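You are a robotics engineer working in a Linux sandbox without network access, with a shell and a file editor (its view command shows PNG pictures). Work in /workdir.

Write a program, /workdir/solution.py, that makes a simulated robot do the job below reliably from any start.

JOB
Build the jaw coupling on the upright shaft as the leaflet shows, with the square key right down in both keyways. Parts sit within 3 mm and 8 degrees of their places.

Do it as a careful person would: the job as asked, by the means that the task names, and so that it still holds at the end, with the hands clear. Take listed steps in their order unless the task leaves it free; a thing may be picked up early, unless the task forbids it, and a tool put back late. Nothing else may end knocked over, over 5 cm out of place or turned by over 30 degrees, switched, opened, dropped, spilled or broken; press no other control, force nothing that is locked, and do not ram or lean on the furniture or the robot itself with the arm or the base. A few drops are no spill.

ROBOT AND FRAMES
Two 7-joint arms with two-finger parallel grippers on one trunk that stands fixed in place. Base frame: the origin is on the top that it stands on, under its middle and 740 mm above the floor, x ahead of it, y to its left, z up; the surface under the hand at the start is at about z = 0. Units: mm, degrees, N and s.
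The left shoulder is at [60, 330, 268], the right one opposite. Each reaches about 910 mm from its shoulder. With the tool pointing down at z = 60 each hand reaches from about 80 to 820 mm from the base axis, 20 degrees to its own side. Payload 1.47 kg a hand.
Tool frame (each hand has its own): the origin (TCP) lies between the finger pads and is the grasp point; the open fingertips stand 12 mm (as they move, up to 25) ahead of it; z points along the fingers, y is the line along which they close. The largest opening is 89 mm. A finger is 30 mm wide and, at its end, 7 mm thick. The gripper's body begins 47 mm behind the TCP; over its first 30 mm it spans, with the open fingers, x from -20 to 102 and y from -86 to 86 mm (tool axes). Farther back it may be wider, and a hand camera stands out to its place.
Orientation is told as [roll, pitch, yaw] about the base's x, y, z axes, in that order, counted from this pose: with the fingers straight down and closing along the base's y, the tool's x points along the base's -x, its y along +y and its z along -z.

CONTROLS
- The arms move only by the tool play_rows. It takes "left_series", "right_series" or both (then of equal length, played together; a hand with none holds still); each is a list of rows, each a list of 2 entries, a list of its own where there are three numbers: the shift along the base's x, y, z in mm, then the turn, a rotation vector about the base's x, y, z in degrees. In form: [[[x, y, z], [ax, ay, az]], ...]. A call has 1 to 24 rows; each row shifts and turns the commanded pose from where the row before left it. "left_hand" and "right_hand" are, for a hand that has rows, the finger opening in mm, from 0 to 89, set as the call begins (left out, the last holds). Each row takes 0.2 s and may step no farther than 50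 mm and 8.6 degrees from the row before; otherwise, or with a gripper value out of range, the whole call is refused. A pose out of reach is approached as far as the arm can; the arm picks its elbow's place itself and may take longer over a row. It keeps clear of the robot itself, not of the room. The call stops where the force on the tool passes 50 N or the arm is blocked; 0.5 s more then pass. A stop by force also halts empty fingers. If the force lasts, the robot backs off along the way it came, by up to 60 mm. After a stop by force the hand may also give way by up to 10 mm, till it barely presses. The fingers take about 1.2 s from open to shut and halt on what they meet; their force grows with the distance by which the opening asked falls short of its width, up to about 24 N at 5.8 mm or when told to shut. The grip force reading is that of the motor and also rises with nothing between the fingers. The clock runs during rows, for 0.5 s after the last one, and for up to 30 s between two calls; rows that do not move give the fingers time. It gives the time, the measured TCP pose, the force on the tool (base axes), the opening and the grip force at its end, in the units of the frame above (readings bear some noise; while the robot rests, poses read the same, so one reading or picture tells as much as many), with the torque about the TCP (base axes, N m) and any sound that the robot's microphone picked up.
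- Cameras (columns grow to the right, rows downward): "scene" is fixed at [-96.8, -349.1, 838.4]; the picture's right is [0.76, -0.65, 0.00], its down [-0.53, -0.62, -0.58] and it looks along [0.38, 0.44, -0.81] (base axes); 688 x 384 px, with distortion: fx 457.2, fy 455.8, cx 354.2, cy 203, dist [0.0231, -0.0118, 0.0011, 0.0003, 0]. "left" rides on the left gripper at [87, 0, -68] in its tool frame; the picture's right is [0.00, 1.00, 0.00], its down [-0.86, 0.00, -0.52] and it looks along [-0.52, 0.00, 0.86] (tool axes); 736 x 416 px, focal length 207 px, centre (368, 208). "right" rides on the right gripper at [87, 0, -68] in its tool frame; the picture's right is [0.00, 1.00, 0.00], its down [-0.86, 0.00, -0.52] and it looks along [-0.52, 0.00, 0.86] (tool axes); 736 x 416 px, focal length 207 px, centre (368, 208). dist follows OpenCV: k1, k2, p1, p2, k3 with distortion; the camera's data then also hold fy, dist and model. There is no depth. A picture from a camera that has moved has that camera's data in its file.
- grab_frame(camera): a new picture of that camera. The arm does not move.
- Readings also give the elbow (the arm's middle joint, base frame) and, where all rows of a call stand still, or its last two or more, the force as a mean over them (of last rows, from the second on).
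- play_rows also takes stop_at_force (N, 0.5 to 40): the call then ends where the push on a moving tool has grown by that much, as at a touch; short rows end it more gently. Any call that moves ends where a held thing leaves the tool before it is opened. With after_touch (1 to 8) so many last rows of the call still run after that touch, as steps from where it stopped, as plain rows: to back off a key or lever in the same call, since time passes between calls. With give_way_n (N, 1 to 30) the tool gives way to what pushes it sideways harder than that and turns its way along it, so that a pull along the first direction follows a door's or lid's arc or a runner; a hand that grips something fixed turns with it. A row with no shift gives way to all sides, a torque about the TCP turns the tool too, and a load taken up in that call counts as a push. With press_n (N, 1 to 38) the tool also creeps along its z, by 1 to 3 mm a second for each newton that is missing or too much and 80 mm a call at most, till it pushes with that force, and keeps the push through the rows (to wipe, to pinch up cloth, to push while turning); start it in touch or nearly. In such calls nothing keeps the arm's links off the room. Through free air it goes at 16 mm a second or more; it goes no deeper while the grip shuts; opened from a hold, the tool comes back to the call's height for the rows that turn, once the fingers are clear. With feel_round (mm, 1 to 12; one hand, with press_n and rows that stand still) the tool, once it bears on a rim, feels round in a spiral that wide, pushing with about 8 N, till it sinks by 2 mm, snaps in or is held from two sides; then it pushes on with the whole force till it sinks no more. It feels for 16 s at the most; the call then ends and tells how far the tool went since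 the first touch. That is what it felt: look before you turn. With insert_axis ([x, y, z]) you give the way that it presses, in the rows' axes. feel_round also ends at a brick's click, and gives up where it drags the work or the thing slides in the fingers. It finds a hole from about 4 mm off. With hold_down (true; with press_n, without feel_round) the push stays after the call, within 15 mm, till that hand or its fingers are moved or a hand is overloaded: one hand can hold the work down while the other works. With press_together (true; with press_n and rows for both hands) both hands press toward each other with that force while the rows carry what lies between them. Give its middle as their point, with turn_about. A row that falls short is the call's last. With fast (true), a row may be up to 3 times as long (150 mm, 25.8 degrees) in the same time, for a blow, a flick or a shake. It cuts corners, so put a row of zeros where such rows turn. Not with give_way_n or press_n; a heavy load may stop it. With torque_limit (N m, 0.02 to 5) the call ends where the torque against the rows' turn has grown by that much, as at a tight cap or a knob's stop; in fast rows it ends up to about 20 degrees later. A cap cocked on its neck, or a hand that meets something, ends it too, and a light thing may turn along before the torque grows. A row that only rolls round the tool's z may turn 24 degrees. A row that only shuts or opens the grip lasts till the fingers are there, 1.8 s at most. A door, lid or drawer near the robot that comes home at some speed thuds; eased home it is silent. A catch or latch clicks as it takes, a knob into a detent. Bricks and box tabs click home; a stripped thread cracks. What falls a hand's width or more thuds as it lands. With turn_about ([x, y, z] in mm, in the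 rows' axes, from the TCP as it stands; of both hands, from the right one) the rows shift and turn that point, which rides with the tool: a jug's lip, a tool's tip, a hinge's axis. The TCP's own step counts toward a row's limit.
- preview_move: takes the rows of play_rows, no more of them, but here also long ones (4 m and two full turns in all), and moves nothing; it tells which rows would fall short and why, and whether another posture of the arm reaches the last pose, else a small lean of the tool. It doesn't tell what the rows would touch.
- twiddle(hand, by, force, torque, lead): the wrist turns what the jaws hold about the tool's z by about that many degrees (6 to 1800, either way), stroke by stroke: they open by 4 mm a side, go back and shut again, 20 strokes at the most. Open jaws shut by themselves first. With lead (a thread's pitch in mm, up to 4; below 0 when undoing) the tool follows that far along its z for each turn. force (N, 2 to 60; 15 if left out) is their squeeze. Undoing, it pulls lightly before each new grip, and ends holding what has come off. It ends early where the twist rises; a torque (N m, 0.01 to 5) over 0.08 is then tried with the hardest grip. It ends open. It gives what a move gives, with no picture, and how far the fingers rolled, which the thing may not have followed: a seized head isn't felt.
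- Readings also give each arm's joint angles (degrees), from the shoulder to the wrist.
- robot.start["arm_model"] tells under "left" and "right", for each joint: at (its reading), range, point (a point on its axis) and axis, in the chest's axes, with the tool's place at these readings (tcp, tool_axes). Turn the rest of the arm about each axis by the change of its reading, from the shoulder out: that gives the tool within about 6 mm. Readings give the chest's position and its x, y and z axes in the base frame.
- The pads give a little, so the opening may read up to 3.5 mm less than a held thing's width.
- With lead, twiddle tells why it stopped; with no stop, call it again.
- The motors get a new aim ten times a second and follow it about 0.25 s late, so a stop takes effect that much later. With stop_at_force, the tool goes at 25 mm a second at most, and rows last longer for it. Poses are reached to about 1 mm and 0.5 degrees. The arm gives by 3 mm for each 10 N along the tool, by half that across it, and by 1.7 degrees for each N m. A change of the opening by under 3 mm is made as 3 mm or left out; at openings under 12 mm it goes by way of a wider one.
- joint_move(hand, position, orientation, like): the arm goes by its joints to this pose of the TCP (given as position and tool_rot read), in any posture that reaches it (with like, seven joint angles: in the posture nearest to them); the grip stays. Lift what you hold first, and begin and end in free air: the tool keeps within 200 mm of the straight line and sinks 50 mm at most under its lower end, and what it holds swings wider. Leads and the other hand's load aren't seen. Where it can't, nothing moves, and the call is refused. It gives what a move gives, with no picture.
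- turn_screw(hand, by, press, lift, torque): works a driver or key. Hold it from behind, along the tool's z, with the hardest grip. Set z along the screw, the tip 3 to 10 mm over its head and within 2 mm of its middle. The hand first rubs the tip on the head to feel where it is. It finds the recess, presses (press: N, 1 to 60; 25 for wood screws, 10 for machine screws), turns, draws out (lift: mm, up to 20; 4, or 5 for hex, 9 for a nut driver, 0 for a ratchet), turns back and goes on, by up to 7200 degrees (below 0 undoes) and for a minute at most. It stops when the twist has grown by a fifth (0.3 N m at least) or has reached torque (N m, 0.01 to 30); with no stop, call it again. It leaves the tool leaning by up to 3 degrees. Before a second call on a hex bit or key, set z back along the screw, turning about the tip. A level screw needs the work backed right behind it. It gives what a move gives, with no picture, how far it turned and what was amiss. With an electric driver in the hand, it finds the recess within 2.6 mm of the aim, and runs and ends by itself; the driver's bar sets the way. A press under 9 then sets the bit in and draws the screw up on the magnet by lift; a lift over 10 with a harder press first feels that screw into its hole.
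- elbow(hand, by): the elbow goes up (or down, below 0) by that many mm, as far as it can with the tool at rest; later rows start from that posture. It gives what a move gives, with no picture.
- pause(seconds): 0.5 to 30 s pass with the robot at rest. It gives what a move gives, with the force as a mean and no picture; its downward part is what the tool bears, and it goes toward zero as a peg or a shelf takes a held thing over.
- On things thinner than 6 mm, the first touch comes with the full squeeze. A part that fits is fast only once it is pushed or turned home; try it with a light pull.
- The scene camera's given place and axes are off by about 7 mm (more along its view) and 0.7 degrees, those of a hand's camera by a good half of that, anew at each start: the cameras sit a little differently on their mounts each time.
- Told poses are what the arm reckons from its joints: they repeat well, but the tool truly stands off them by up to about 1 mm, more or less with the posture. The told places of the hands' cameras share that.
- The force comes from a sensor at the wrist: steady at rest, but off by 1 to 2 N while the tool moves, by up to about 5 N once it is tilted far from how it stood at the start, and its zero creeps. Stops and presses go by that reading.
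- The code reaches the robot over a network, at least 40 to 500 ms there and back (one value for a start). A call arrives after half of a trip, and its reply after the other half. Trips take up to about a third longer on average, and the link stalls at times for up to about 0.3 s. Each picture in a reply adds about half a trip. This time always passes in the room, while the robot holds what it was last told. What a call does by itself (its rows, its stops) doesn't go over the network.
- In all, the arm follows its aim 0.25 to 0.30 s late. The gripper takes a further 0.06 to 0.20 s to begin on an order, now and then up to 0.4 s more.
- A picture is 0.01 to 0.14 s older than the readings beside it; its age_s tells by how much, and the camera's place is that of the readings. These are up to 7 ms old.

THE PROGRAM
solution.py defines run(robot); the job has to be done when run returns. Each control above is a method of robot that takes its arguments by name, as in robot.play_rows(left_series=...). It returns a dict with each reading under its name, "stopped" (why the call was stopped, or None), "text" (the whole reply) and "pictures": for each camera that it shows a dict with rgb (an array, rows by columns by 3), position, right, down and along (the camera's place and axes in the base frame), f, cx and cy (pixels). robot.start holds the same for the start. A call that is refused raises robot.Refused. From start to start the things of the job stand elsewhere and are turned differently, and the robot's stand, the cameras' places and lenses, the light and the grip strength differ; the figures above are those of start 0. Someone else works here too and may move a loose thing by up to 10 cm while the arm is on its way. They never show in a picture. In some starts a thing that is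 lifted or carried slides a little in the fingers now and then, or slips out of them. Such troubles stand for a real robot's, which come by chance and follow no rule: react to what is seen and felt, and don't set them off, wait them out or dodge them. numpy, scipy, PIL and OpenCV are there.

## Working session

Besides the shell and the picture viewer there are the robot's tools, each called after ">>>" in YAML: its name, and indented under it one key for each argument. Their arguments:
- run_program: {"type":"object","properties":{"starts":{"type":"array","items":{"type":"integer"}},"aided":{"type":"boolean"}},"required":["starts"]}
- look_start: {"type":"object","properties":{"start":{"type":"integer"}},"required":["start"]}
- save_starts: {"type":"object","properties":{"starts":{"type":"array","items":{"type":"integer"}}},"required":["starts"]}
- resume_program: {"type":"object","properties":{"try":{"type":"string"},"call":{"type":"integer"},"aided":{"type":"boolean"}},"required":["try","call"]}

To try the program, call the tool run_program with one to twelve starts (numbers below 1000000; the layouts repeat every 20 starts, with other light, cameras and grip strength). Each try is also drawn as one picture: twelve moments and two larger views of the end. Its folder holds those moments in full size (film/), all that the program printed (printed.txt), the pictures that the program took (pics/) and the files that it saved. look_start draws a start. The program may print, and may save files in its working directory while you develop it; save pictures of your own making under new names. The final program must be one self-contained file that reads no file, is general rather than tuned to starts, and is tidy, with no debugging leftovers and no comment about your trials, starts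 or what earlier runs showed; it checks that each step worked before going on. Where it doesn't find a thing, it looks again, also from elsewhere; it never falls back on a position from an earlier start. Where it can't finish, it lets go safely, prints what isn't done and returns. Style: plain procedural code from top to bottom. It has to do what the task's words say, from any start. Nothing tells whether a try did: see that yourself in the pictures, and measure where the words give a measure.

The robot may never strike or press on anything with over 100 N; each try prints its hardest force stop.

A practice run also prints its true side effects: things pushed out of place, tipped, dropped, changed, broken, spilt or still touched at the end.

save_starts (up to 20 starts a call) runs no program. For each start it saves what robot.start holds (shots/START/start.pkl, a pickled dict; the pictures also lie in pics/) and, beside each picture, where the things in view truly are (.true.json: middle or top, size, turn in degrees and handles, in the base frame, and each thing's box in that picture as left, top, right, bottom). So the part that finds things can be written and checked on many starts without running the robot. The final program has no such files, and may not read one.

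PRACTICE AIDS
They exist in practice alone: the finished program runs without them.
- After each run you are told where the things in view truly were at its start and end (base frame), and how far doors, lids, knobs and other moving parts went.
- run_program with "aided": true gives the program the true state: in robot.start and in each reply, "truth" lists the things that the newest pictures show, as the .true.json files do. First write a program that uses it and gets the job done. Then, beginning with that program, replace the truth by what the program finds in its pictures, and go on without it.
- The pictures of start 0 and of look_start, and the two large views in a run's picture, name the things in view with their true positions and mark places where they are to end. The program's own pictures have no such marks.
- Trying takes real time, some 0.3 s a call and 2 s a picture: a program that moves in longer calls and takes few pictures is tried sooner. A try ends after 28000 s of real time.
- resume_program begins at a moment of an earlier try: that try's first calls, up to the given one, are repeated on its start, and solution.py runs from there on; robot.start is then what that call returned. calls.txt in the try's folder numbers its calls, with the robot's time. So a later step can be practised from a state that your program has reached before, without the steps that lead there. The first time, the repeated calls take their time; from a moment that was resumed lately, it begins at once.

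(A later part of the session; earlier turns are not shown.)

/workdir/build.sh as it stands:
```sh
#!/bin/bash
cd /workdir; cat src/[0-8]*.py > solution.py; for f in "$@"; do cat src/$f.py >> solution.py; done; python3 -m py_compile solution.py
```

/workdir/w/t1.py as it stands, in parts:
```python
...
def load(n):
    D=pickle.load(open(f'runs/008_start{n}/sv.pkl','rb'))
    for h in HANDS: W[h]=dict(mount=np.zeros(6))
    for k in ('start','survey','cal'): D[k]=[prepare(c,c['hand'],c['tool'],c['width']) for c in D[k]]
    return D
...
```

```bash
cd /workdir && cat src/55_find.py src/60_pick.py
```

```text
# ---------------------------------------------------------------- finding a part

SEAT = {'spacer': 62, 'grey hub': 72, 'key': 72, 'spider': 98, 'black hub': 99}  # height of the foot when built in
RIM = {'spacer': 97, 'grey hub': 97, 'key': 97.5, 'spider': 110, 'black hub': 111}  # ... and where it enters


def home(part, yaw=0.0):
    """A part's place in the coupling. Spider and black hub follow the turn of what lies under them."""
    yaw += W['jaw turn'] * (part in ('spider', 'black hub'))
    return compose(W['base'], upright(12 * (part == 'key'), 0, SEAT[part], yaw))


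def look_at(point, top):
    """Two near pictures of a place, from right above it and from aslant, as far as an arm can get there."""
    most = []
    for hand in (W['main'], other(W['main'])):
        pics = []
        for back, pitch in ((87, 0), (20, 0), (0, -20), (-40, -25)):
            poses = [view_pose(hand, point, wrist_turn, back, top + over, pitch) for over in (50, 90, 130)
                     for wrist_turn in (0, 45, -45, 90, -90, 130, -130)]
            poses = [pose for pose in poses if comfortable(hand, pose) and clearance(pose, hand_points(89)) > 15
                     and apart(pose[0], W[other(hand)]['shoulder']) > 240 and apart(pose[0], (0, 0)) > 110]
            for pose in poses[:3]:
                park(other(hand))
                if can_go(hand, pose) and go(hand, pose, 89):
                    pics.append(snap(hand))
                    break
            if len(pics) == 2:
                return pics
        most = max(most, pics, key=len)
    return most


def on_table(part):
    """The shape (which tells its posture) and pose of a part on the table, and pictures that show it."""
    for views in (None, VIEWS, VIEWS + MORE_VIEWS):
        if views:
            read_table(look_round(views), W['to do'])
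        for name, guess in W['places'].get(part, [])[:3]:
            pics = look_at(guess[0], KINDS[name].height)
            if not pics:
                continue
            names = postures(part) + ['black hub'] * (part == 'grey hub')
            score, pose, name = max(((*match(name, pics, guess[0], 12), name) for name in names), key=lambda t: t[0])
            log('find', name, score, pose[0][:2], yaw_of(pose[1]))
            if score > KINDS[name].least and part_of(name) == part:
                W['places'][part] = [(name, pose)]
                return name, pose, pics
    raise GiveUp(f'the {part} was not found')


def on_shaft(part, pics):
    """The pose of a part anywhere between its seat and the rim over it, or None if it is not there."""
    yaws = [0] if part == 'spacer' else np.arange(-12, 13, 3.0)
    rough = max((scan(part, pics, shifted(home(part), UP * up), 2.4, yaws)
                 for up in np.arange(0, RIM[part] - SEAT[part] + 2, 2.0)), key=lambda t: t[0])[1]
    pose = fit(part, pics, rough, (5, 5, 5, 2, 2, 5))
    score = scan(part, pics, pose)[0]
    log('shaft', part, score, pose[0] - home(part)[0], lean_of(pose[1]))
    if pose[0][2] < SEAT[part] + 4:
        pose = fit(part, pics, upright(*pose[0][:2], SEAT[part], yaw_of(pose[1])))
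    return pose if score > KINDS[part].least else None


def keyway_is_filled(pics):
    """Whether the keyway looks as bright as the shaft's end beside it, and not like a hole."""
    patch = np.array([[x, y, 25] for x in (-2, 0, 2) for y in (-2, 0, 2)]) + home('key')[0]
    shaft = patch - W['base'][1][:, 0] * 11
    key, steel = (np.array([sample(pic['rgb'], project(pic, points)[None]).mean() for pic in pics])
                  for points in (patch, shaft))
    log('keyway', key, steel)
    return np.min(key / steel) > 0.65


# ---------------------------------------------------------------- taking a part

HOVER = 45.0

# The tool leans by pitch. The point of the fingertips' edge that lies edge mm from their middle comes over the
# part's middle, or shift mm beside it. On the way the part is tipped over by tip.
Style = namedtuple('Style', 'pitch edge shift tip', defaults=(0, 0, 0, 0))
PLUMB = [Style()]
LEANING = PLUMB + [Style(pitch, -8 * np.sign(pitch)) for pitch in (-15, 15, -25, 25)]


def tipping(name):
    return Style(60, -15, 5.5, -90) if name == 'lying key' else Style(-28, -8, 3.8, 90)


def grasp_pose(name, pose, yaw, style):
    """The tool pose that grips a part, yaw counted from the part's own."""
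    yaw += yaw_of(pose[1])
    axes = tool_pose(pose[0], yaw, style.pitch)[1]
    height = KINDS[name].tips + (15 * np.sign(style.pitch) + style.edge) * np.sin(np.radians(style.pitch))
    point = pose[0] + UP * height + spin(yaw)[:, 0] * style.shift
    return point - axes @ [style.edge, 0, fingertip(KINDS[name].width)], axes


def tipped(name, goal, yaw, style):
    """The pose in which a part comes to rest at a goal when the grip has tipped it over."""
    if not style.tip:
        return goal
    axes = goal[1] @ spin(yaw) @ turn([0, style.tip, 0]) @ spin(-yaw)
    middle = 29 if name.startswith('upturned') else 12.5
    return goal[0] + UP * middle - axes[:, 2] * KINDS[name].height / 2, axes


def opening(name):
    return KINDS[name].width + 14


def fits(hand, name, pose):
    """Whether the hand, open or shut on the part, is clear of all else at this pose."""
    return comfortable(hand, pose) and all(clearance(pose, hand_points(width)) > 0.8
                                           for width in (KINDS[name].width, opening(name) + 3))


def choose(hand, name, pose, goals, styles):
    """The easiest way for a hand to take a part to one of some goal poses, or None."""
    ways = []
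    for style in styles:
        for yaw in range(0, 360, KINDS[name].step):
            grasp = grasp_pose(name, pose, yaw, style)
            if fits(hand, name, grasp):
                ends = [tipped(name, goal, yaw, style) for goal in goals]
                ends = [(compose(goal, compose(invert(pose), grasp)), goal) for goal in ends]
                ends = sorted(ends, key=lambda end: abs(twist(hand, end[0])))
                for release, goal in islice((end for end in ends if fits(hand, name, end[0])), 2):
                    effort = twist(hand, grasp) ** 2 + twist(hand, release) ** 2 + 900 * abs(style.pitch)
                    ways.append((effort, grasp, release, dict(hand=hand, yaw=yaw, style=style, goal=goal)))
    if ways:
        park(other(hand))
    for _, grasp, release, way in sorted(ways, key=lambda way: way[0])[:40]:
        over = shifted(grasp, UP * HOVER)
        onward = route(hand, over, shifted(release, UP * HOVER), hand_points(opening(name)), True)
        if can_go(hand, over, [grasp, over] + thinned(onward, 9) + [release]):
            return way
    return None


def take(way, name, pose, pics):
    """Picks a part up; False if it is no longer there or is not gripped as it should be."""
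    hand = way['hand']
    pics = [pic for pic in pics if pic['hand'] == hand]

    def grasp(over=0.0):
        return shifted(grasp_pose(name, pose, way['yaw'], way['style']), UP * over)

    def look_again():
        pics.append(snap(hand))
        score, seen = scan(name, pics[-1:], pose, 3.6)
        log('again', score, seen[0] - pose[0], quiet=score > KINDS[name].least * 1.3 and apart(seen[0], pose[0]) < 2)
        if score < 0.7 * KINDS[name].least:
            return None
        if apart(seen[0], pose[0]) > 2.5:
            del pics[:-1]
        return fit(name, pics, seen)

    if not go(hand, grasp(HOVER), opening(name)):
        return False
    pose = look_again()
    if pose is None:
        return False
    arrived = feel_to(hand, [grasp(HOVER - 5), grasp(6)], 4.0) and feel_to(hand, [grasp()], 1.5)
    pose = look_again() if arrived else None
    if pose is not None:
        close_on(hand, name, pose, pics[-1], way['yaw'])
        log('took', hand[0], name, way['style'].pitch, W[hand]['width'], W[hand]['held'][1][0])
        if holding(hand):
            return rise(hand, 12, 4.0) and rise(hand, HOVER - 12) and holding(hand)
        let_go(hand)
    rise(hand, HOVER)
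    return False


def close_on(hand, name, pose, pic, yaw):
    """Shuts the fingers and notes how the part sits in them. The key is too dark there to be measured,
    but the pads square it and bring it to their middle."""
    arm = W[hand]
    set_fingers(hand, 0)
    if part_of(name) == 'key':
        grip = compose(invert(arm['tool']), (pose[0], spin(heading(arm['tool']) - yaw)))
        grip[0][1] = arm['middle']
    else:
        before = fit(name, [pic], pose)
        pic = snap(hand)
        after = fit(name, [pic], scan(name, [pic], before, 2.4, (-4, 0, 4))[1])
        grip = compose(invert(arm['tool']), (pose[0] + after[0] - before[0], after[1] @ before[1].T @ pose[1]))
        arm['seen'] = in_hand(name, pic, after)
    arm['held'] = (name, grip)


def in_hand(name, pic, pose):
    """Refines the pose of a held part on one picture, and gives it in the tool frame."""
    tool = pic['tool']
    return compose(invert(tool), fit(name, [pic], pose, (1.5, 1, 6, 0.5, 2, 4), (2, 1.5, 1.5, 1.5), frame=tool[1]))


def check_grip(hand):
    """Looks at the held part and follows it if it has slid. False if it is lost or cannot be made out."""
    arm = W[hand]
    if not holding(hand) or part_of(arm['held'][0]) == 'key':
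        return holding(hand)
    name, grip = arm['held']
    pic = snap(hand)
    before = compose(pic['tool'], arm['seen'])
    yaws = [0] if name == 'spacer' else np.arange(-12, 13, 3.0)
    rough = max((scan(name, [pic], shifted(before, -UP * drop), 2.4, yaws) for drop in np.arange(-3, 15, 1.2)),
                key=lambda t: t[0])[1]
    tries = [in_hand(name, pic, start) for start in (before, rough)]
    scores = [scan(name, [pic], compose(pic['tool'], seen))[0] for seen in tries]
    seen = tries[int(scores[1] > scores[0] + 0.02)]
    log('grip', max(scores), seen[0] - arm['seen'][0], turn_between(arm['seen'][1], seen[1]))
    if max(scores) < 0.8 * KINDS[name].least:
        return False
    grip = (grip[0] + seen[0] - arm['seen'][0], seen[1] @ arm['seen'][1].T @ grip[1])
    arm.update(held=(name, grip), seen=seen, middle=0.5 * (arm['middle'] + np.clip(grip[0][1], -1, 1)))
    return True


def holding(hand):
    return W[hand]['held'] is not None and -4.5 < W[hand]['width'] - KINDS[W[hand]['held'][0]].width < 2.5


def let_go(hand):
    set_fingers(hand, opening(W[hand]['held'][0]))
    W[hand]['held'] = None


def bringing(hand, goal):
    """The tool pose that brings the held part to a pose. A slight lean of the tool is left out."""
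    grip = W[hand]['held'][1]
    axes = goal[1] @ grip[1].T
    plumb = tool_pose(goal[0], heading((None, axes)))[1]
    if np.linalg.norm(turn_between(plumb, axes)) < 4:
        axes = plumb
    return goal[0] - axes @ grip[0], axes


# ---------------------------------------------------------------- moving a part about the table

def free_spots(hand, least_reach=270):
    """Bare places within easy reach of this hand and of the one that builds, the roomiest first."""
    room = cv2.distanceTransform((np.maximum(W['fixed'], W['loose']) == 0).astype(np.uint8), cv2.DIST_L2, 3) * CELL
    easy = (room > 45) & (grid(0)[..., 0] > 150) & within(W['base'][0], 380)
    for arm, least in ((hand, 270), (W['main'], least_reach)):
        easy &= within(W[arm]['shoulder'], 570) & ~within(W[arm]['shoulder'], least)
    far = np.linalg.norm(grid(0) - W['base'][0], axis=2)
    return peaks((np.minimum(room, 85) - far / 20) * easy, 20, 55, 6)


def way_to_tip(name, pose):
    """A way to tip a fallen part through a right angle, which brings it nearer to standing as it should."""
    goals = [upright(*spot, yaw) for spot in free_spots(W['main'], 420) for yaw in range(0, 360, 30)]
    return choose(W['main'], name, pose, goals, [tipping(name)])


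def way_aside(name, pose):
    """A way to move a part to a free place at which the building hand can take it well."""
    def handy(goal):
        grasps = [grasp_pose(name, goal, yaw, tipping(name)) for yaw in (0, 180)]
        return any(abs(twist(W['main'], grasp)) < 35 and fits(W['main'], name, grasp) for grasp in grasps)

    fallen = name != part_of(name)
    for hand in (W['main'], other(W['main'])):
        spots = [spot for spot in free_spots(hand, 420 if fallen else 270) if apart(spot, pose[0]) > 20 or fallen]
        goals = [upright(*spot, yaw) for spot in spots[:6 if fallen else 2] for yaw in range(0, 360, 30)]
        way = choose(hand, name, pose, [goal for goal in goals if not fallen or handy(goal)], LEANING)
        if way:
            return way
    return None


def set_down(hand, goal):
    """Carries the held part to a pose on the table and lets go when it rests there."""
    name = W[hand]['held'][0]
    if go(hand, shifted(bringing(hand, goal), UP * 28)) and holding(hand):
        if feel_to(hand, [shifted(bringing(hand, goal), UP * 16)], 2.0):
            feel_to(hand, [shifted(bringing(hand, goal), -UP * 5)], 0.8, 4.0)
        log('set', name, compose(W[hand]['tool'], W[hand]['held'][1])[0] - goal[0])
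        let_go(hand)
        rise(hand, 15, 3.0)
        rise(hand, HOVER - 15)
        middle = compose(goal, upright(0, 0, KINDS[name].height / 2))[0]
        W['places'][part_of(name)] = [(part_of(name), upright(*middle[:2]))]


def empty_hand(hand, pose):
    """Puts down what the hand still holds: where it came from if that was the table, or at a free place."""
    for spot in [pose[0]] * int(pose[0][2] < 5) + free_spots(hand):
        if holding(hand):
            grip = W[hand]['held'][1]
            turns = [upright(*spot, yaw) for yaw in range(0, 360, 15)]
            turns = [goal for goal in turns if fits(hand, W[hand]['held'][0], compose(goal, invert(grip)))]
            for goal in sorted(turns, key=lambda goal: abs(twist(hand, compose(goal, invert(grip)))))[:1]:
                set_down(hand, goal)
    if holding(hand):
        raise GiveUp(f'the {part_of(W[hand]["held"][0])} could not be put down')
    W[hand]['held'] = None
```

```bash
cd /workdir && cat src/70_build.py src/90_dev.py; ls src w runs
```

```text
# ---------------------------------------------------------------- building

ORDER = ('spacer', 'grey hub', 'key', 'spider', 'black hub')
JAW_TOP = 110.0


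def deepest(part):
    """How low the part's foot can go while it is held: key and spider until the fingertips are over the jaws."""
    return JAW_TOP + 1.5 - KINDS[part].tips if part in ('key', 'spider') else SEAT[part]


def foot_height(hand):
    return compose(W[hand]['tool'], W[hand]['held'][1])[0][2]


def entered(hand, part):
    return holding(hand) and foot_height(hand) < max(deepest(part) + 1.5, RIM[part] - 8)


def rub_in(hand, part):
    """Rubs the held part on the rim in growing circles, turning it to and fro, till it sinks."""
    start = W[hand]['aim']
    for radius in (0.6, 1.2, 1.8, 2.5):
        for first in (0, 180):
            if not holding(hand) or entered(hand, part):
                return
            centre = np.r_[start[0][:2], W[hand]['aim'][0][2]]
            play(hand, [(centre + spin(angle)[:, 0] * radius, spin(1.6 * radius * np.sin(np.radians(3 * angle))) @ start[1])
                        for angle in range(first, first + 180, 30)], press_n=7)
            log('rub', radius, foot_height(hand), W['last'][hand + '_contact_force'], W['last']['stopped'])


def insert(hand, part, goal):
    """Brings the held part over the shaft, feels it in and lets go. It stays in the hand if it does not go in."""
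    def at(height):
        return bringing(hand, (np.r_[goal[0][:2], height], goal[1]))

    end = deepest(part) if part in ('key', 'spider') else SEAT[part] - 4
    if not go(hand, at(RIM[part] + 20)):
        return
    square_up(hand)
    for _ in range(2):
        if not check_grip(hand):
            return
        feel_to(hand, [at(RIM[part] + 15), at(RIM[part] + 5)], 2.5)
        feel_to(hand, [at(end)], 1.0, 7.0)
        log('down', foot_height(hand), W['last'][hand + '_contact_force'])
        if holding(hand) and foot_height(hand) > deepest(part) + 1.5:
            rub_in(hand, part)
            if entered(hand, part):
                feel_to(hand, [shifted(W[hand]['aim'], UP * (end - foot_height(hand)))], 1.0, 10.0)
                log('down', foot_height(hand), W['last'][hand + '_contact_force'])
        if entered(hand, part):
            let_go(hand)
            rise(hand, HOVER, 8.0)
        if not holding(hand):
            return
        rise(hand, RIM[part] + 20 - foot_height(hand), 4.0)


def press_down(part):
    """Pushes the key (with one finger, between the jaws) or the spider (with the shut fingers) right down.
    False if the fingertip stays too high."""
    hand = W['main']
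    width, aside, top = (45, 27.5, 98) if part == 'key' else (0, 0, 111)
    poses = [tool_pose(np.r_[home(part)[0][:2], top + fingertip(width)], yaw_of(W['base'][1]) + yaw) for yaw in (0, 180)]
    pose = min(poses, key=lambda pose: abs(twist(hand, pose)))
    pose = shifted(pose, -pose[1][:, 1] * aside)
    if not go(hand, shifted(pose, UP * 32), width):
        return False
    for force in (10.0, 22.0, 10.0):
        feel_to(hand, [shifted(pose, -UP * 0.5 * force)], 1.5, force)
        proud = W[hand]['tool'][0][2] - pose[0][2]
        log('press', force, proud, W['last'][hand + '_contact_force'])
        rise(hand, 8, 4.0)
        if proud < 1.5 and force == 10:
            break
    rise(hand, HOVER - 8)
    return proud < 1.5


def inspect(part):
    """Sees whether a part sits as it should. If it is on the shaft but does not, also tells how it was found."""
    down = part not in ('key', 'spider') or press_down(part)
    shown = 'grey hub' if part == 'key' else part
    pics = look_at(W['base'][0], SEAT[shown] + KINDS[shown].height + 12)
    if not pics:
        raise GiveUp('the shaft cannot be seen')
    pose = on_shaft(shown, pics)
    if pose is None:
        return False, None
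    off = wrap(yaw_of(pose[1]) - yaw_of(W['base'][1]), KINDS[shown].period)
    seated = down and pose[0][2] < SEAT[shown] + 1 and apart(pose[0], W['base'][0]) < 2.5
    seated = seated and abs(off) < (1.5 if part == 'grey hub' else 6) and (part != 'key' or keyway_is_filled(pics))
    log('seated', seated, pose[0][:2] - W['base'][0][:2], off)
    if seated:
        W['jaw turn'] = off
    return seated, (None if seated or part == 'key' else (part, pose, pics))


def build(part, found=None):
    """Gets one part into its place, however often it has to be found and taken anew."""
    for _ in range(16):
        W['top'] = JAW_TOP if part in ORDER[2:] else SEAT[part]
        name, pose, pics = found or on_table(part)
        found = None
        mark(name, pose, False)
        homes = [shifted(home(part, yaw), UP * (deepest(part) - SEAT[part]))
                 for yaw in range(0, 360, max(15, KINDS[part].period))]
        direct = choose(W['main'], name, pose, homes, PLUMB) if name == part else None
        way = direct or (way_to_tip(name, pose) if name != part else None) or way_aside(name, pose)
        if way is None:
            raise GiveUp(f'neither hand can take the {part} where it is')
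        hand = way['hand']
        W['handled'].add(part)
        if take(way, name, pose, pics):
            if direct:
                insert(hand, part, way['goal'])
            else:
                set_down(hand, way['goal'])
        at_shaft = apart(W[hand]['tool'][0], W['base'][0]) < 50
        left_there = at_shaft and not holding(hand)
        empty_hand(hand, pose)
        if left_there:
            seated, found = inspect(part)
            if seated:
                return
        if at_shaft and part == 'key':
            seated, turned_hub = inspect('grey hub')
            if not seated:
                build('grey hub', turned_hub)
    raise GiveUp(f'the {part} would not go into its place')


def clear_hands():
    """Lowers what a hand may still hold till it rests on something, lets go, and takes both hands away."""
    for hand in HANDS:
        if holding(hand):
            feel_to(hand, [shifted(W[hand]['aim'], -UP * foot_height(hand))], 2.0)
            let_go(hand)
            rise(hand, HOVER)
    W['top'] = SEAT['black hub'] + KINDS['black hub'].height
    for hand in HANDS:
        park(hand)


def run(robot):
    wake(robot)
    W.update({'to do': list(ORDER), 'jaw turn': 0.0})
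    try:
        get_bearings(robot)
        for part in ORDER:
            build(part)
            W['to do'].remove(part)
        print('The coupling is built.')
    except (GiveUp, robot.Refused) as reason:
        print(f'Not done, as {reason}. Still to be built in: {", ".join(W["to do"])}.')
    clear_hands()
import pickle, time
np.set_printoptions(precision=1, suppress=True, linewidth=200, legacy='1.25')
META = dict(pics=[], events=[])
def log(*a, quiet=False):
    def f(x):
        if isinstance(x, (float, np.floating)): return f'{x:.2f}' if abs(x) < 1 else f'{x:.1f}'
        if isinstance(x, (np.ndarray, list, tuple)):
            try: return '(' + ','.join(f'{v:.1f}'.replace('-0.0', '0').replace('0.0', '0') if abs(v) < 10 else f'{v:.0f}' for v in x) + ')'
            except Exception: pass
        return str(x)
    text = f"{W.get('calls',0)} " + ' '.join(f(x) for x in a)
    META['events'].append(text)
    if VERBOSE and not quiet or a[0] == '!!': print(text)
VERBOSE = False
_snap = snap
def snap(hand):
    import inspect
    pic = _snap(hand)
    META['pics'].append(dict(hand=hand, tool=pic['tool'], width=pic['width'], position=pic['position'], sum=pic['rgb'].sum(dtype=float), tag=[f.function for f in inspect.stack()[1:4]], held=W[hand]['held'], seen=W[hand].get('seen'), call=W['calls']))
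    return pic
class Counted:
    def __init__(s, r): s.r = r; s.start = r.start; s.Refused = r.Refused
    def __getattr__(s, k):
        def f(**a):
            W['calls'] = W.get('calls', 0) + 1
            r = getattr(s.r, k)(**a)
            if k not in ('preview_move', 'grab_frame'): W['last'] = r
            if k != 'preview_move' and ('fall short' in r['text'] or 'fell short' in r['text'] or (r.get('stopped') and ('left the tool' in r['stopped'] or 'stop_at_force' not in a and 'press_n' not in a))): log('!!', k, str(r.get('stopped'))[:40], [l[:120] for l in r['text'].split('\n') if 'short' in l], *[W[h]['tool'][0] for h in HANDS if h + '_series' in a], '->', *[r[h + '_position'] for h in HANDS if h + '_series' in a])
            return r
        return f
def dump():
    META.update(mount={h: W[h]['mount'] for h in HANDS}, base=W.get('base'))
    pickle.dump(META, open('meta.pkl', 'wb'))
    open('log.txt', 'w').write('\n'.join(META['events']) + '\n')
    pickle.dump({k: v for k, v in W.items() if k not in ('robot', 'last')}, open('W.pkl', 'wb'))
_run = run
def run(robot):
    try: _run(Counted(robot))
    finally: dump()
runs:
002_start0
003_start0
005_start0
006_start0
007_start0
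008_start41
008_start43
008_start45
008_start47
008_start48
008_start51
008_start54
008_start55
008_start56
008_start57
009_start60
009_start63
009_start67
009_start74
010_start74
011_start60
011_start68
011_start74
012_start80
012_start82
012_start84
012_start88
013_start81
013_start83
013_start85
013_start86
013_start87
013_start89
013_start90
013_start91
014_start0

src:
00_head.py
10_shapes.py
20_vision.py
30_map.py
40_arm.py
50_survey.py
55_find.py
60_pick.py
70_build.py
90_dev.py
x1.py
x2.py
x3.py

w:
a.png
base.py
c1.py
c2.py
ed.py
g1.py
g2.py
geo.pkl
geofit.py
j1.py
j2.py
joint.py
k1.py
k2.py
k3.py
k4.py
k5.py
kin.py
leaf.png
leaf2.png
left0.png
left1.png
lib.py
m1.py
mount0.pkl
mounts.pkl
old_arm.py
old_pick.py
right0.png
right1.png
s1.py
s2.py
s3.py
s4.py
scene0.png
scene1.png
show.py
t1.py
t2.py
t3.py
t4.py
t5.py
truth0.pkl
vis.py
```

```bash
cd /workdir && ./build.sh 90_dev && cat w/s4.py w/ed.py && python3 - <<'E'
import pickle
t=pickle.load(open('w/truth0.pkl','rb'))
print(type(t)); 
for k in (0,17): print(t[k])
E
```

```text
exec(open('w/lib.py').read())
# usage: run first last x y z r k
d='runs/'+sys.argv[1];P=load_run(d);a,b=int(sys.argv[2]),int(sys.argv[3]);pt=[float(v) for v in sys.argv[4:7]];r,k=(int(sys.argv[7]),int(sys.argv[8])) if len(sys.argv)>7 else (100,2)
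ims=[crop(p,pt,r,k,label=p['tag'][0]) for p in P if a<=p['call']<=b and (np.abs(project(p,np.array(pt))-[368,208])<[368,208]).all()]
save('w/a.png',mosaic(ims[:12],4))
def sub(f,a,b):
    s=open('/workdir/src/'+f).read()
    assert s.count(a)==1,(f,a,s.count(a))
    open('/workdir/src/'+f,'w').write(s.replace(a,b))
def between(f,a,b,new):
    s=open('/workdir/src/'+f).read()
    i=s.index(a);j=s.index(b,i) if b else len(s)
    open('/workdir/src/'+f,'w').write(s[:i]+new+s[j:])
<class 'dict'>
{'brass spacer': {'name': 'brass spacer', 'centre': [454.0, 42.0, 5.0], 'size': [38.0, 38.0, 10.0], 'yaw': 77.0, 'tilt': 0, 'foot_top_z': [0.0, 10.0], 'box': [440, 163, 458, 180]}, 'grey jaw hub': {'name': 'grey jaw hub', 'centre': [283.0, 237.0, 19.0], 'size': [58.0, 58.0, 38.0], 'yaw': 49.0, 'tilt': 0, 'foot_top_z': [0.0, 38.0], 'box': [553, 65, 607, 104]}, 'square key': {'name': 'square key', 'centre': [456.0, 163.0, 13.0], 'size': [8.0, 8.0, 25.0], 'yaw': 145.0, 'tilt': 0, 'foot_top_z': [0.0, 25.0], 'box': [498, 170, 508, 178]}, 'red spider': {'name': 'red spider', 'centre': [231.0, -210.0, 7.0], 'size': [56.0, 54.0, 13.0], 'yaw': -164.0, 'tilt': 0, 'foot_top_z': [0.0, 13.0], 'box': [311, 27, 345, 69]}, 'black jaw hub': {'name': 'black jaw hub', 'centre': [213.0, -101.0, 19.0], 'size': [58.0, 58.0, 38.0], 'yaw': -114.0, 'tilt': 0, 'foot_top_z': [0.0, 38.0], 'box': [376, 7, 414, 57]}, 'key block': {'name': 'key block', 'centre': [405.0, 250.0, 6.0], 'size': [50.0, 40.0, 11.0], 'yaw': -90.0, 'tilt': 0, 'foot_top_z': [0.0, 11.0], 'box': [533, 140, 567, 160]}, 'leaflet': {'name': 'leaflet', 'centre': [656.0, 44.0, 133.0], 'size': [420.0, 193.0, 265.0], 'yaw': -95.0, 'tilt': 0, 'foot_top_z': [0.0, 265.0], 'box': [354, 205, 570, 354]}}
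{'brass spacer': {'name': 'brass spacer', 'centre': [265.0, 153.0, 5.0], 'size': [38.0, 38.0, 10.0], 'yaw': 8.0, 'tilt': 0, 'foot_top_z': [0.0, 10.0], 'box': [520, 61, 546, 86]}, 'grey jaw hub': {'name': 'grey jaw hub', 'centre': [145.0, 88.0, 19.0], 'size': [58.0, 58.0, 38.0], 'yaw': 56.0, 'tilt': 0, 'foot_top_z': [0.0, 38.0], 'box': [503, 0, 530, 7]}, 'square key': {'name': 'square key', 'centre': [254.0, 12.0, 4.0], 'size': [8.0, 8.0, 25.0], 'yaw': 102.0, 'tilt': 90, 'foot_top_z': [0.0, 8.0], 'box': [454, 58, 460, 76]}, 'red spider': {'name': 'red spider', 'centre': [449.0, -180.0, 7.0], 'size': [56.0, 54.0, 13.0], 'yaw': -80.0, 'tilt': 0, 'foot_top_z': [0.0, 13.0], 'box': [341, 158, 366, 183]}, 'black jaw hub': {'name': 'black jaw hub', 'centre': [321.0, -134.0, 19.0], 'size': [58.0, 58.0, 38.0], 'yaw': -35.0, 'tilt': 0, 'foot_top_z': [0.0, 38.0], 'box': [360, 92, 391, 127]}, 'key block': {'name': 'key block', 'centre': [405.0, 150.0, 6.0], 'size': [50.0, 40.0, 11.0], 'yaw': -90.0, 'tilt': 0, 'foot_top_z': [0.0, 11.0], 'box': [490, 141, 522, 161]}, 'leaflet': {'name': 'leaflet', 'centre': [706.0, 50.0, 133.0], 'size': [420.0, 193.0, 265.0], 'yaw': -94.0, 'tilt': 0, 'foot_top_z': [0.0, 265.0], 'box': [360, 223, 555, 363]}}
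```

>>> run_program:
  starts: [83,87,97,96]

```text
start 83: the program ran to its end; ended at 743 s after 550 calls; force stops 0; side effects: none; picture: runs/015_start83/film.png
truly, at the start (base frame, mm): brass spacer middle [98.0, -42.0, 5.0], turned 164.0 degrees; grey jaw hub middle [183.0, 270.0, 19.0], turned 69.0 degrees; square key middle [393.0, 183.0, 13.0], turned -24.0 degrees; red spider middle [397.0, -21.0, 7.0], turned 56.0 degrees; black jaw hub middle [211.0, -257.0, 19.0], turned 105.0 degrees; key block middle [355.0, 100.0, 6.0], turned -90.0 degrees; leaflet middle [581.0, -21.0, 133.0], turned -97.0 degrees
truly, at the end (base frame, mm): brass spacer middle [285.0, -50.0, 67.0], turned 16.0 degrees; grey jaw hub middle [285.0, -50.0, 91.0], turned -90.0 degrees; red spider middle [285.0, -50.0, 105.0], turned 89.0 degrees; black jaw hub middle [285.0, -50.0, 118.0], turned -91.0 degrees
107 !! play_rows stopped in row 7 (right hand): the held  () (98,-43,71) -> (209,-47,101)
253 !! play_rows stopped in row 8 (left hand): the held t () (179,273,77) -> (185,139,82)
428 !! play_rows stopped in row 7 (right hand): the held  () (209,-258,85) -> (219,-146,101)
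The coupling is built.

start 87: the program ran to its end; ended at 157 s after 96 calls; force stops 0; side effects: none; picture: runs/015_start87/film.png
truly, at the start (base frame, mm): brass spacer middle [127.0, -26.0, 5.0], turned -2.0 degrees; grey jaw hub middle [314.0, 104.0, 19.0], turned -23.0 degrees; square key middle [153.0, -85.0, 13.0], turned 67.0 degrees; red spider middle [256.0, -490.0, 7.0], turned -55.0 degrees; black jaw hub middle [79.0, -201.0, 19.0], turned 136.0 degrees; leaflet middle [489.0, -187.0, 133.0], turned -78.0 degrees; key block middle [305.0, -50.0, 6.0], turned -90.0 degrees
truly, at the end (base frame, mm): brass spacer middle [239.0, -199.0, 97.0], turned -58.0 degrees; grey jaw hub middle [314.0, 104.0, 19.0], turned -23.0 degrees; square key middle [153.0, -85.0, 13.0], turned 67.0 degrees; red spider middle [256.0, -490.0, 7.0], turned -55.0 degrees; black jaw hub middle [79.0, -201.0, 19.0], turned 136.0 degrees; leaflet middle [489.0, -187.0, 133.0], turned -78.0 degrees
Not done, as the spacer could not be put down. Still to be built in: spacer, grey hub, key, spider, black hub.

start 97: the program ran to its end; ended at 536 s after 363 calls; force stops 0; side effects: none; picture: runs/015_start97/film.png
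truly, at the start (base frame, mm): brass spacer middle [265.0, 153.0, 5.0], turned 8.0 degrees; grey jaw hub middle [145.0, 88.0, 19.0], turned 56.0 degrees; square key middle [254.0, 12.0, 4.0], turned 102.0 degrees; red spider middle [449.0, -180.0, 7.0], turned -80.0 degrees; black jaw hub middle [321.0, -134.0, 19.0], turned -35.0 degrees; key block middle [405.0, 150.0, 6.0], turned -90.0 degrees; leaflet middle [706.0, 50.0, 133.0], turned -94.0 degrees
truly, at the end (base frame, mm): brass spacer middle [335.0, 0.0, 67.0], turned -26.0 degrees; grey jaw hub middle [335.0, 0.0, 91.0], turned -90.0 degrees; square key middle [323.0, 0.0, 85.0], turned 178.0 degrees; black jaw hub middle [335.0, 0.0, 118.0], turned -89.0 degrees; key block middle [405.0, 150.0, 6.0], turned -90.0 degrees
122 !! play_rows stopped in row 3 (right hand): the held  () (292,160,37) -> (292,160,70)
The coupling is built.

start 96: the program ran to its end; ended at 413 s after 283 calls; force stops 0; side effects: none; picture: runs/015_start96/film.png
truly, at the start (base frame, mm): brass spacer middle [307.0, -162.0, 5.0], turned -118.0 degrees; grey jaw hub middle [493.0, 238.0, 19.0], turned -21.0 degrees; square key middle [306.0, 176.0, 13.0], turned -54.0 degrees; red spider middle [176.0, 15.0, 7.0], turned -10.0 degrees; black jaw hub middle [216.0, -286.0, 19.0], turned 49.0 degrees; key block middle [289.0, 145.0, 6.0], turned -69.0 degrees; leaflet middle [629.0, -36.0, 133.0], turned -83.0 degrees
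truly, at the end (base frame, mm): brass spacer middle [335.0, 0.0, 67.0], turned -112.0 degrees; grey jaw hub middle [335.0, 0.0, 91.0], turned -90.0 degrees; square key middle [323.0, 0.0, 85.0], turned 0.0 degrees; red spider middle [335.0, 0.0, 105.0], turned -30.0 degrees; black jaw hub middle [336.0, 0.0, 118.0], turned -90.0 degrees; key block middle [289.0, 145.0, 6.0], turned -69.0 degrees
The coupling is built.
```

```bash
cd /workdir && for s in 87 83 97; do echo "== $s"; cat runs/015_start$s/log.txt; done; tail -25 runs/015_start87/calls.txt | cut -c1-260
```

```text
== 87
52 find spacer 0.74 (127,-26) -0.94
56 again 0.62 (0,0,0)
59 again 0.64 (0,0,0)
62 took r spacer 0 37.9 (-0.1,0.2,26)
68 grip 0.55 (-0.6,0.1,0.9) (0,-1.2,0.1)
70 down 91.2 (0.2,0.2,-0.4)
71 rub 0.60 90.5 (1.2,-4.1,6.5) None
72 rub 0.60 90.4 (-1.5,-0.9,6.5) None
73 rub 1.2 90.2 (5.3,-4.4,4.9) None
74 rub 1.2 90.1 (-0.9,-0.6,6.0) None
75 rub 1.8 90.0 (5.8,-4.6,4.6) None
76 rub 1.8 89.8 (-5.5,1.8,9.3) None
77 rub 2.5 89.7 (8.2,-7.1,4.7) None
78 rub 2.5 89.6 (-6.0,1.9,9.0) None
80 grip 0.55 (-2.5,-0.2,-3.6) (0,-4.1,-0.2)
82 down 94.9 (-0.3,0,-0.2)
83 rub 0.60 93.6 (-1.0,-5.7,6.9) None
84 rub 0.60 92.8 (-8.9,-1.1,6.9) None
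85 rub 1.2 92.7 (0.7,-5.6,4.8) None
86 rub 1.2 92.4 (-6.7,0.7,5.4) None
87 rub 1.8 92.4 (4.2,-6.4,3.4) None
88 rub 1.8 92.2 (-9.5,1.9,8.0) None
89 rub 2.5 92.0 (6.1,-4.1,2.3) None
90 rub 2.5 91.9 (-10,1.0,10) None
== 83
92 find spacer 0.72 (98,-42) 4.2
98 again 0.69 (0,0,0)
101 again 0.62 (0,0,0)
104 took r spacer 0 37.6 (0.2,0.5,25)
107 !! play_rows stopped in row 7 (right hand): the held  () (98,-43,71) -> (209,-47,101)
114 find spacer 0.03 (85,-27) -1.9
144 find spacer 0.72 (198,-49) 3.1
150 again 0.64 (1.2,0,0)
153 again 0.57 (0,0,0)
156 took r spacer 0 38.1 (-0.3,0.2,26)
162 grip 0.60 (-0.1,-0.2,-0.1) (0,-0.2,0)
164 down 90.0 (-0.1,0.5,0.1)
165 rub 0.60 88.8 (-1.7,-1.8,4.6) None
167 down 59.7 (-2.4,-2.4,8.7)
176 shaft spacer 0.41 (0.2,0.3,1.3) 1.4
176 seated True (0.4,0.2) 0.41
185 find grey hub 0.48 (182,272) -20.6
244 again 0.48 (0,0,0)
247 again 0.44 (-2.4,1.2,0)
250 took l grey hub -15 58.1 (8.3,-0.5,32)
253 !! play_rows stopped in row 8 (left hand): the held t () (179,273,77) -> (185,139,82)
262 find grey hub 0.10 (170,282) 25.2
290 find black hub 0.60 (211,-257) 14.6
297 find grey hub 0.55 (238,213) -45.1
302 again 0.48 (0,0,0)
305 again 0.49 (1.2,0,0)
308 took r grey hub 0 58.1 (-0.6,0.5,29)
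314 grip 0.42 (0.1,-0.4,0.2) (-0.1,-0.5,0.1)
317 down 71.9 (0,0,-2.4)
327 shaft grey hub 0.60 (0.3,0.5,-0.7) 0.35
327 seated True (0.5,0.5) -0.67
333 find key 0.47 (393,183) 66.5
337 again 0.31 (1.2,0,0)
340 again 0.34 (-1.2,-1.2,0)
342 took r key 0 7.9 (-1.1,0.1,42)
349 down 95.1 (-0.5,-0.1,3.0)
356 press 10.0 -0.28 (-2.3,-1.8,12)
366 shaft grey hub 0.59 (0.9,0.1,-0.5) 2.1
366 keyway (255,112) (255,159)
366 seated True (0.5,0.4) -0.60
373 find spider 0.79 (397,-20) 86.7
377 again 0.70 (0,0,0)
380 again 0.69 (0,0,0)
383 took r spider 0 55.7 (-0.2,0.3,26)
389 grip 0.59 (-0.6,0.1,0) (0,-0.4,0.1)
391 down 107.0 (0.6,0.2,0.6)
397 press 10.0 0.40 (-0.2,0.1,1.0)
407 shaft spider 0.77 (0.3,0.7,0.1) 0.53
407 seated True (0.3,0.7) -0.25
415 find black hub 0.60 (211,-257) 14.8
419 again 0.61 (0,0,0)
422 again 0.57 (-1.2,-1.2,0)
425 took r black hub -15 58.1 (12,0,39)
428 !! play_rows stopped in row 7 (right hand): the held  () (209,-258,85) -> (219,-146,101)
437 find black hub 0.03 (196,-265) -38.9
465 find upturned black hub 0.54 (362,-216) 172.1
469 again 0.57 (0,0,0)
472 again 0.56 (-1.2,-1.2,0)
475 took r upturned black hub -28 58.1 (0.8,0.3,31)
481 set upturned black hub (0,0.2,3.0)
493 find lying black hub 0.57 (248,110) 61.1
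497 again 0.66 (-1.2,-1.2,0)
500 again 0.45 (-1.2,-1.2,0)
503 took r lying black hub -28 57.6 (5.8,0.7,39)
509 set lying black hub (0.4,0.3,12)
520 find black hub 0.54 (243,107) 127.8
524 again 0.61 (0,0,0)
527 again 0.50 (-1.2,-1.2,0)
530 took r black hub 0 58.1 (-0.6,0.4,37)
536 grip 0.61 (0.3,-0.2,0.1) (-0.1,0.2,-0.1)
538 down 99.0 (-0.4,-0.4,-2.2)
548 shaft black hub 0.63 (-0.3,-0.2,0.2) 1.3
548 seated True (0,-0.7) -0.18
== 97
50 find spacer 0.79 (265,153) -0.66
54 again 0.70 (0,0,0)
57 again 0.62 (0,0,0)
60 took r spacer 0 37.7 (0.1,-0.5,26)
65 grip 0.57 (-1.5,0.3,1.3) (0,-1.5,0.5)
67 down 92.6 (-0.1,-0.1,-0.1)
68 rub 0.60 89.9 (-0.1,-3.0,5.7) None
69 rub 0.60 89.6 (-2.9,-2.9,8.2) None
70 rub 1.2 89.5 (-0.6,-3.2,5.9) None
71 rub 1.2 89.6 (-4.0,-1.4,7.5) None
72 rub 1.8 89.1 (0.7,-1.7,4.6) None
73 rub 1.8 89.0 (-2.8,0.5,6.6) None
74 rub 2.5 88.5 (2.7,-1.4,5.4) None
75 down 85.6 (1.2,1.1,-3.9)
84 shaft spacer 0.73 (0.4,0.5,31) 10.2
84 seated False (0.4,0.5) -1.4
88 again 0.61 (0,-1.2,0)
91 again 0.60 (-1.2,-3.6,0)
94 took r spacer -15 38.1 (5.1,-0.4,30)
99 set spacer (0.2,-0.1,-0.3)
110 find spacer 0.77 (292,160) 4.3
114 again 0.69 (0,-1.2,0)
117 again 0.62 (0,-1.2,0)
120 took r spacer 0 37.7 (0,-0.2,26)
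122 !! play_rows stopped in row 3 (right hand): the held  () (292,160,37) -> (292,160,70)
129 find spacer 0.76 (286,168) 0.08
133 again 0.68 (0,0,0)
136 again 0.59 (0,-1.2,0)
139 took r spacer 0 38.1 (0.3,-0.3,26)
144 grip 0.57 (-0.3,0.3,0.5) (-0.1,0,-0.1)
147 down 61.2 (0,0.7,0.9)
156 shaft spacer 0.45 (0.3,0.8,1.7) 2.0
156 seated True (0.7,0.4) -0.92
164 find grey hub 0.56 (144,88) -33.9
169 again 0.56 (0,0,0)
172 again 0.56 (0,0,0)
175 took r grey hub 0 58.1 (-0.2,-0.3,29)
181 grip 0.43 (-0.9,0.2,9.0) (-0.1,-0.5,-1.0)
184 down 72.0 (0.8,0.7,-1.9)
194 shaft grey hub 0.57 (-0.6,0.2,-0.9) 0.83
194 seated False (-0.6,0.3) -1.8
198 again 0.46 (0,0,0)
201 again 0.47 (0,-1.2,0)
204 took r grey hub 0 58.1 (-0.3,-0.3,29)
209 grip 0.51 (-0.2,-0.1,0.1) (0.1,-0.1,0.2)
212 down 72.1 (0.7,0.8,-1.8)
221 shaft grey hub 0.57 (-0.3,-0.4,-1.1) 0.43
221 seated True (0,-0.5) -1.0
228 find lying key 0.65 (254,13) 15.6
233 again 0.68 (-1.2,0,0)
236 again 0.67 (-1.2,0,0)
238 took r lying key 60 8.1 (-14,-0.2,29)
244 set lying key (-0.7,-0.3,1.9)
255 find key 0.56 (289,155) 60.7
259 again 0.46 (0,0,0)
262 again 0.35 (0,-1.2,0)
264 took r key 0 8.1 (-0.6,-0.2,42)
270 down 96.8 (0,-1.5,5.2)
271 rub 0.60 91.9 (1.8,-1.8,4.7) None
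272 down 92.4 (2.8,-0.8,2.0)
277 press 10.0 0.11 (0.4,0.2,2.2)
286 shaft grey hub 0.55 (0.1,0.5,-1.6) 1.5
286 keyway (253,90) (252,124)
286 seated True (-0.1,0.7) -0.37
293 find spider 0.76 (449,-180) 70.4
297 again 0.68 (0,0,0)
300 again 0.65 (0,0,0)
303 took r spider 0 55.5 (-0.2,0,27)
309 grip 0.61 (-0.1,-0.5,0.4) (-0.2,-0.1,0.3)
311 down 106.9 (0.7,0.9,0.7)
317 press 10.0 0.00 (0.6,0.7,1.6)
326 shaft spider 0.77 (0.5,0.9,0.3) 0.42
326 seated True (0.6,0.9) 0.46
333 find black hub 0.53 (321,-134) -127.6
337 again 0.59 (0,0,0)
340 again 0.53 (0,0,0)
343 took r black hub 0 58.1 (-0.3,0,37)
349 grip 0.58 (0,0.1,-0.5) (0.2,0.3,0.2)
351 down 99.5 (0.9,0.8,-1.7)
361 shaft black hub 0.65 (0.3,-0.2,0.7) 0.62
361 seated True (0.6,-0.2) 0.03
72 111.8 s play_rows
73 113.7 s play_rows
74 115.6 s play_rows
75 117.6 s play_rows
76 119.4 s play_rows
77 121.3 s play_rows
78 123.2 s play_rows
79 125.3 s play_rows
80 125.4 s grab_frame
81 127.8 s play_rows
82 129.6 s play_rows
83 131.5 s play_rows
84 133.4 s play_rows
85 135.2 s play_rows
86 137.1 s play_rows
87 139.0 s play_rows
88 140.9 s play_rows
89 142.7 s play_rows
90 144.6 s play_rows
91 146.7 s play_rows
92 149.8 s play_rows
93 151.3 s play_rows
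94 152.6 s play_rows
95 155.5 s play_rows
96 157.0 s joint_move
```

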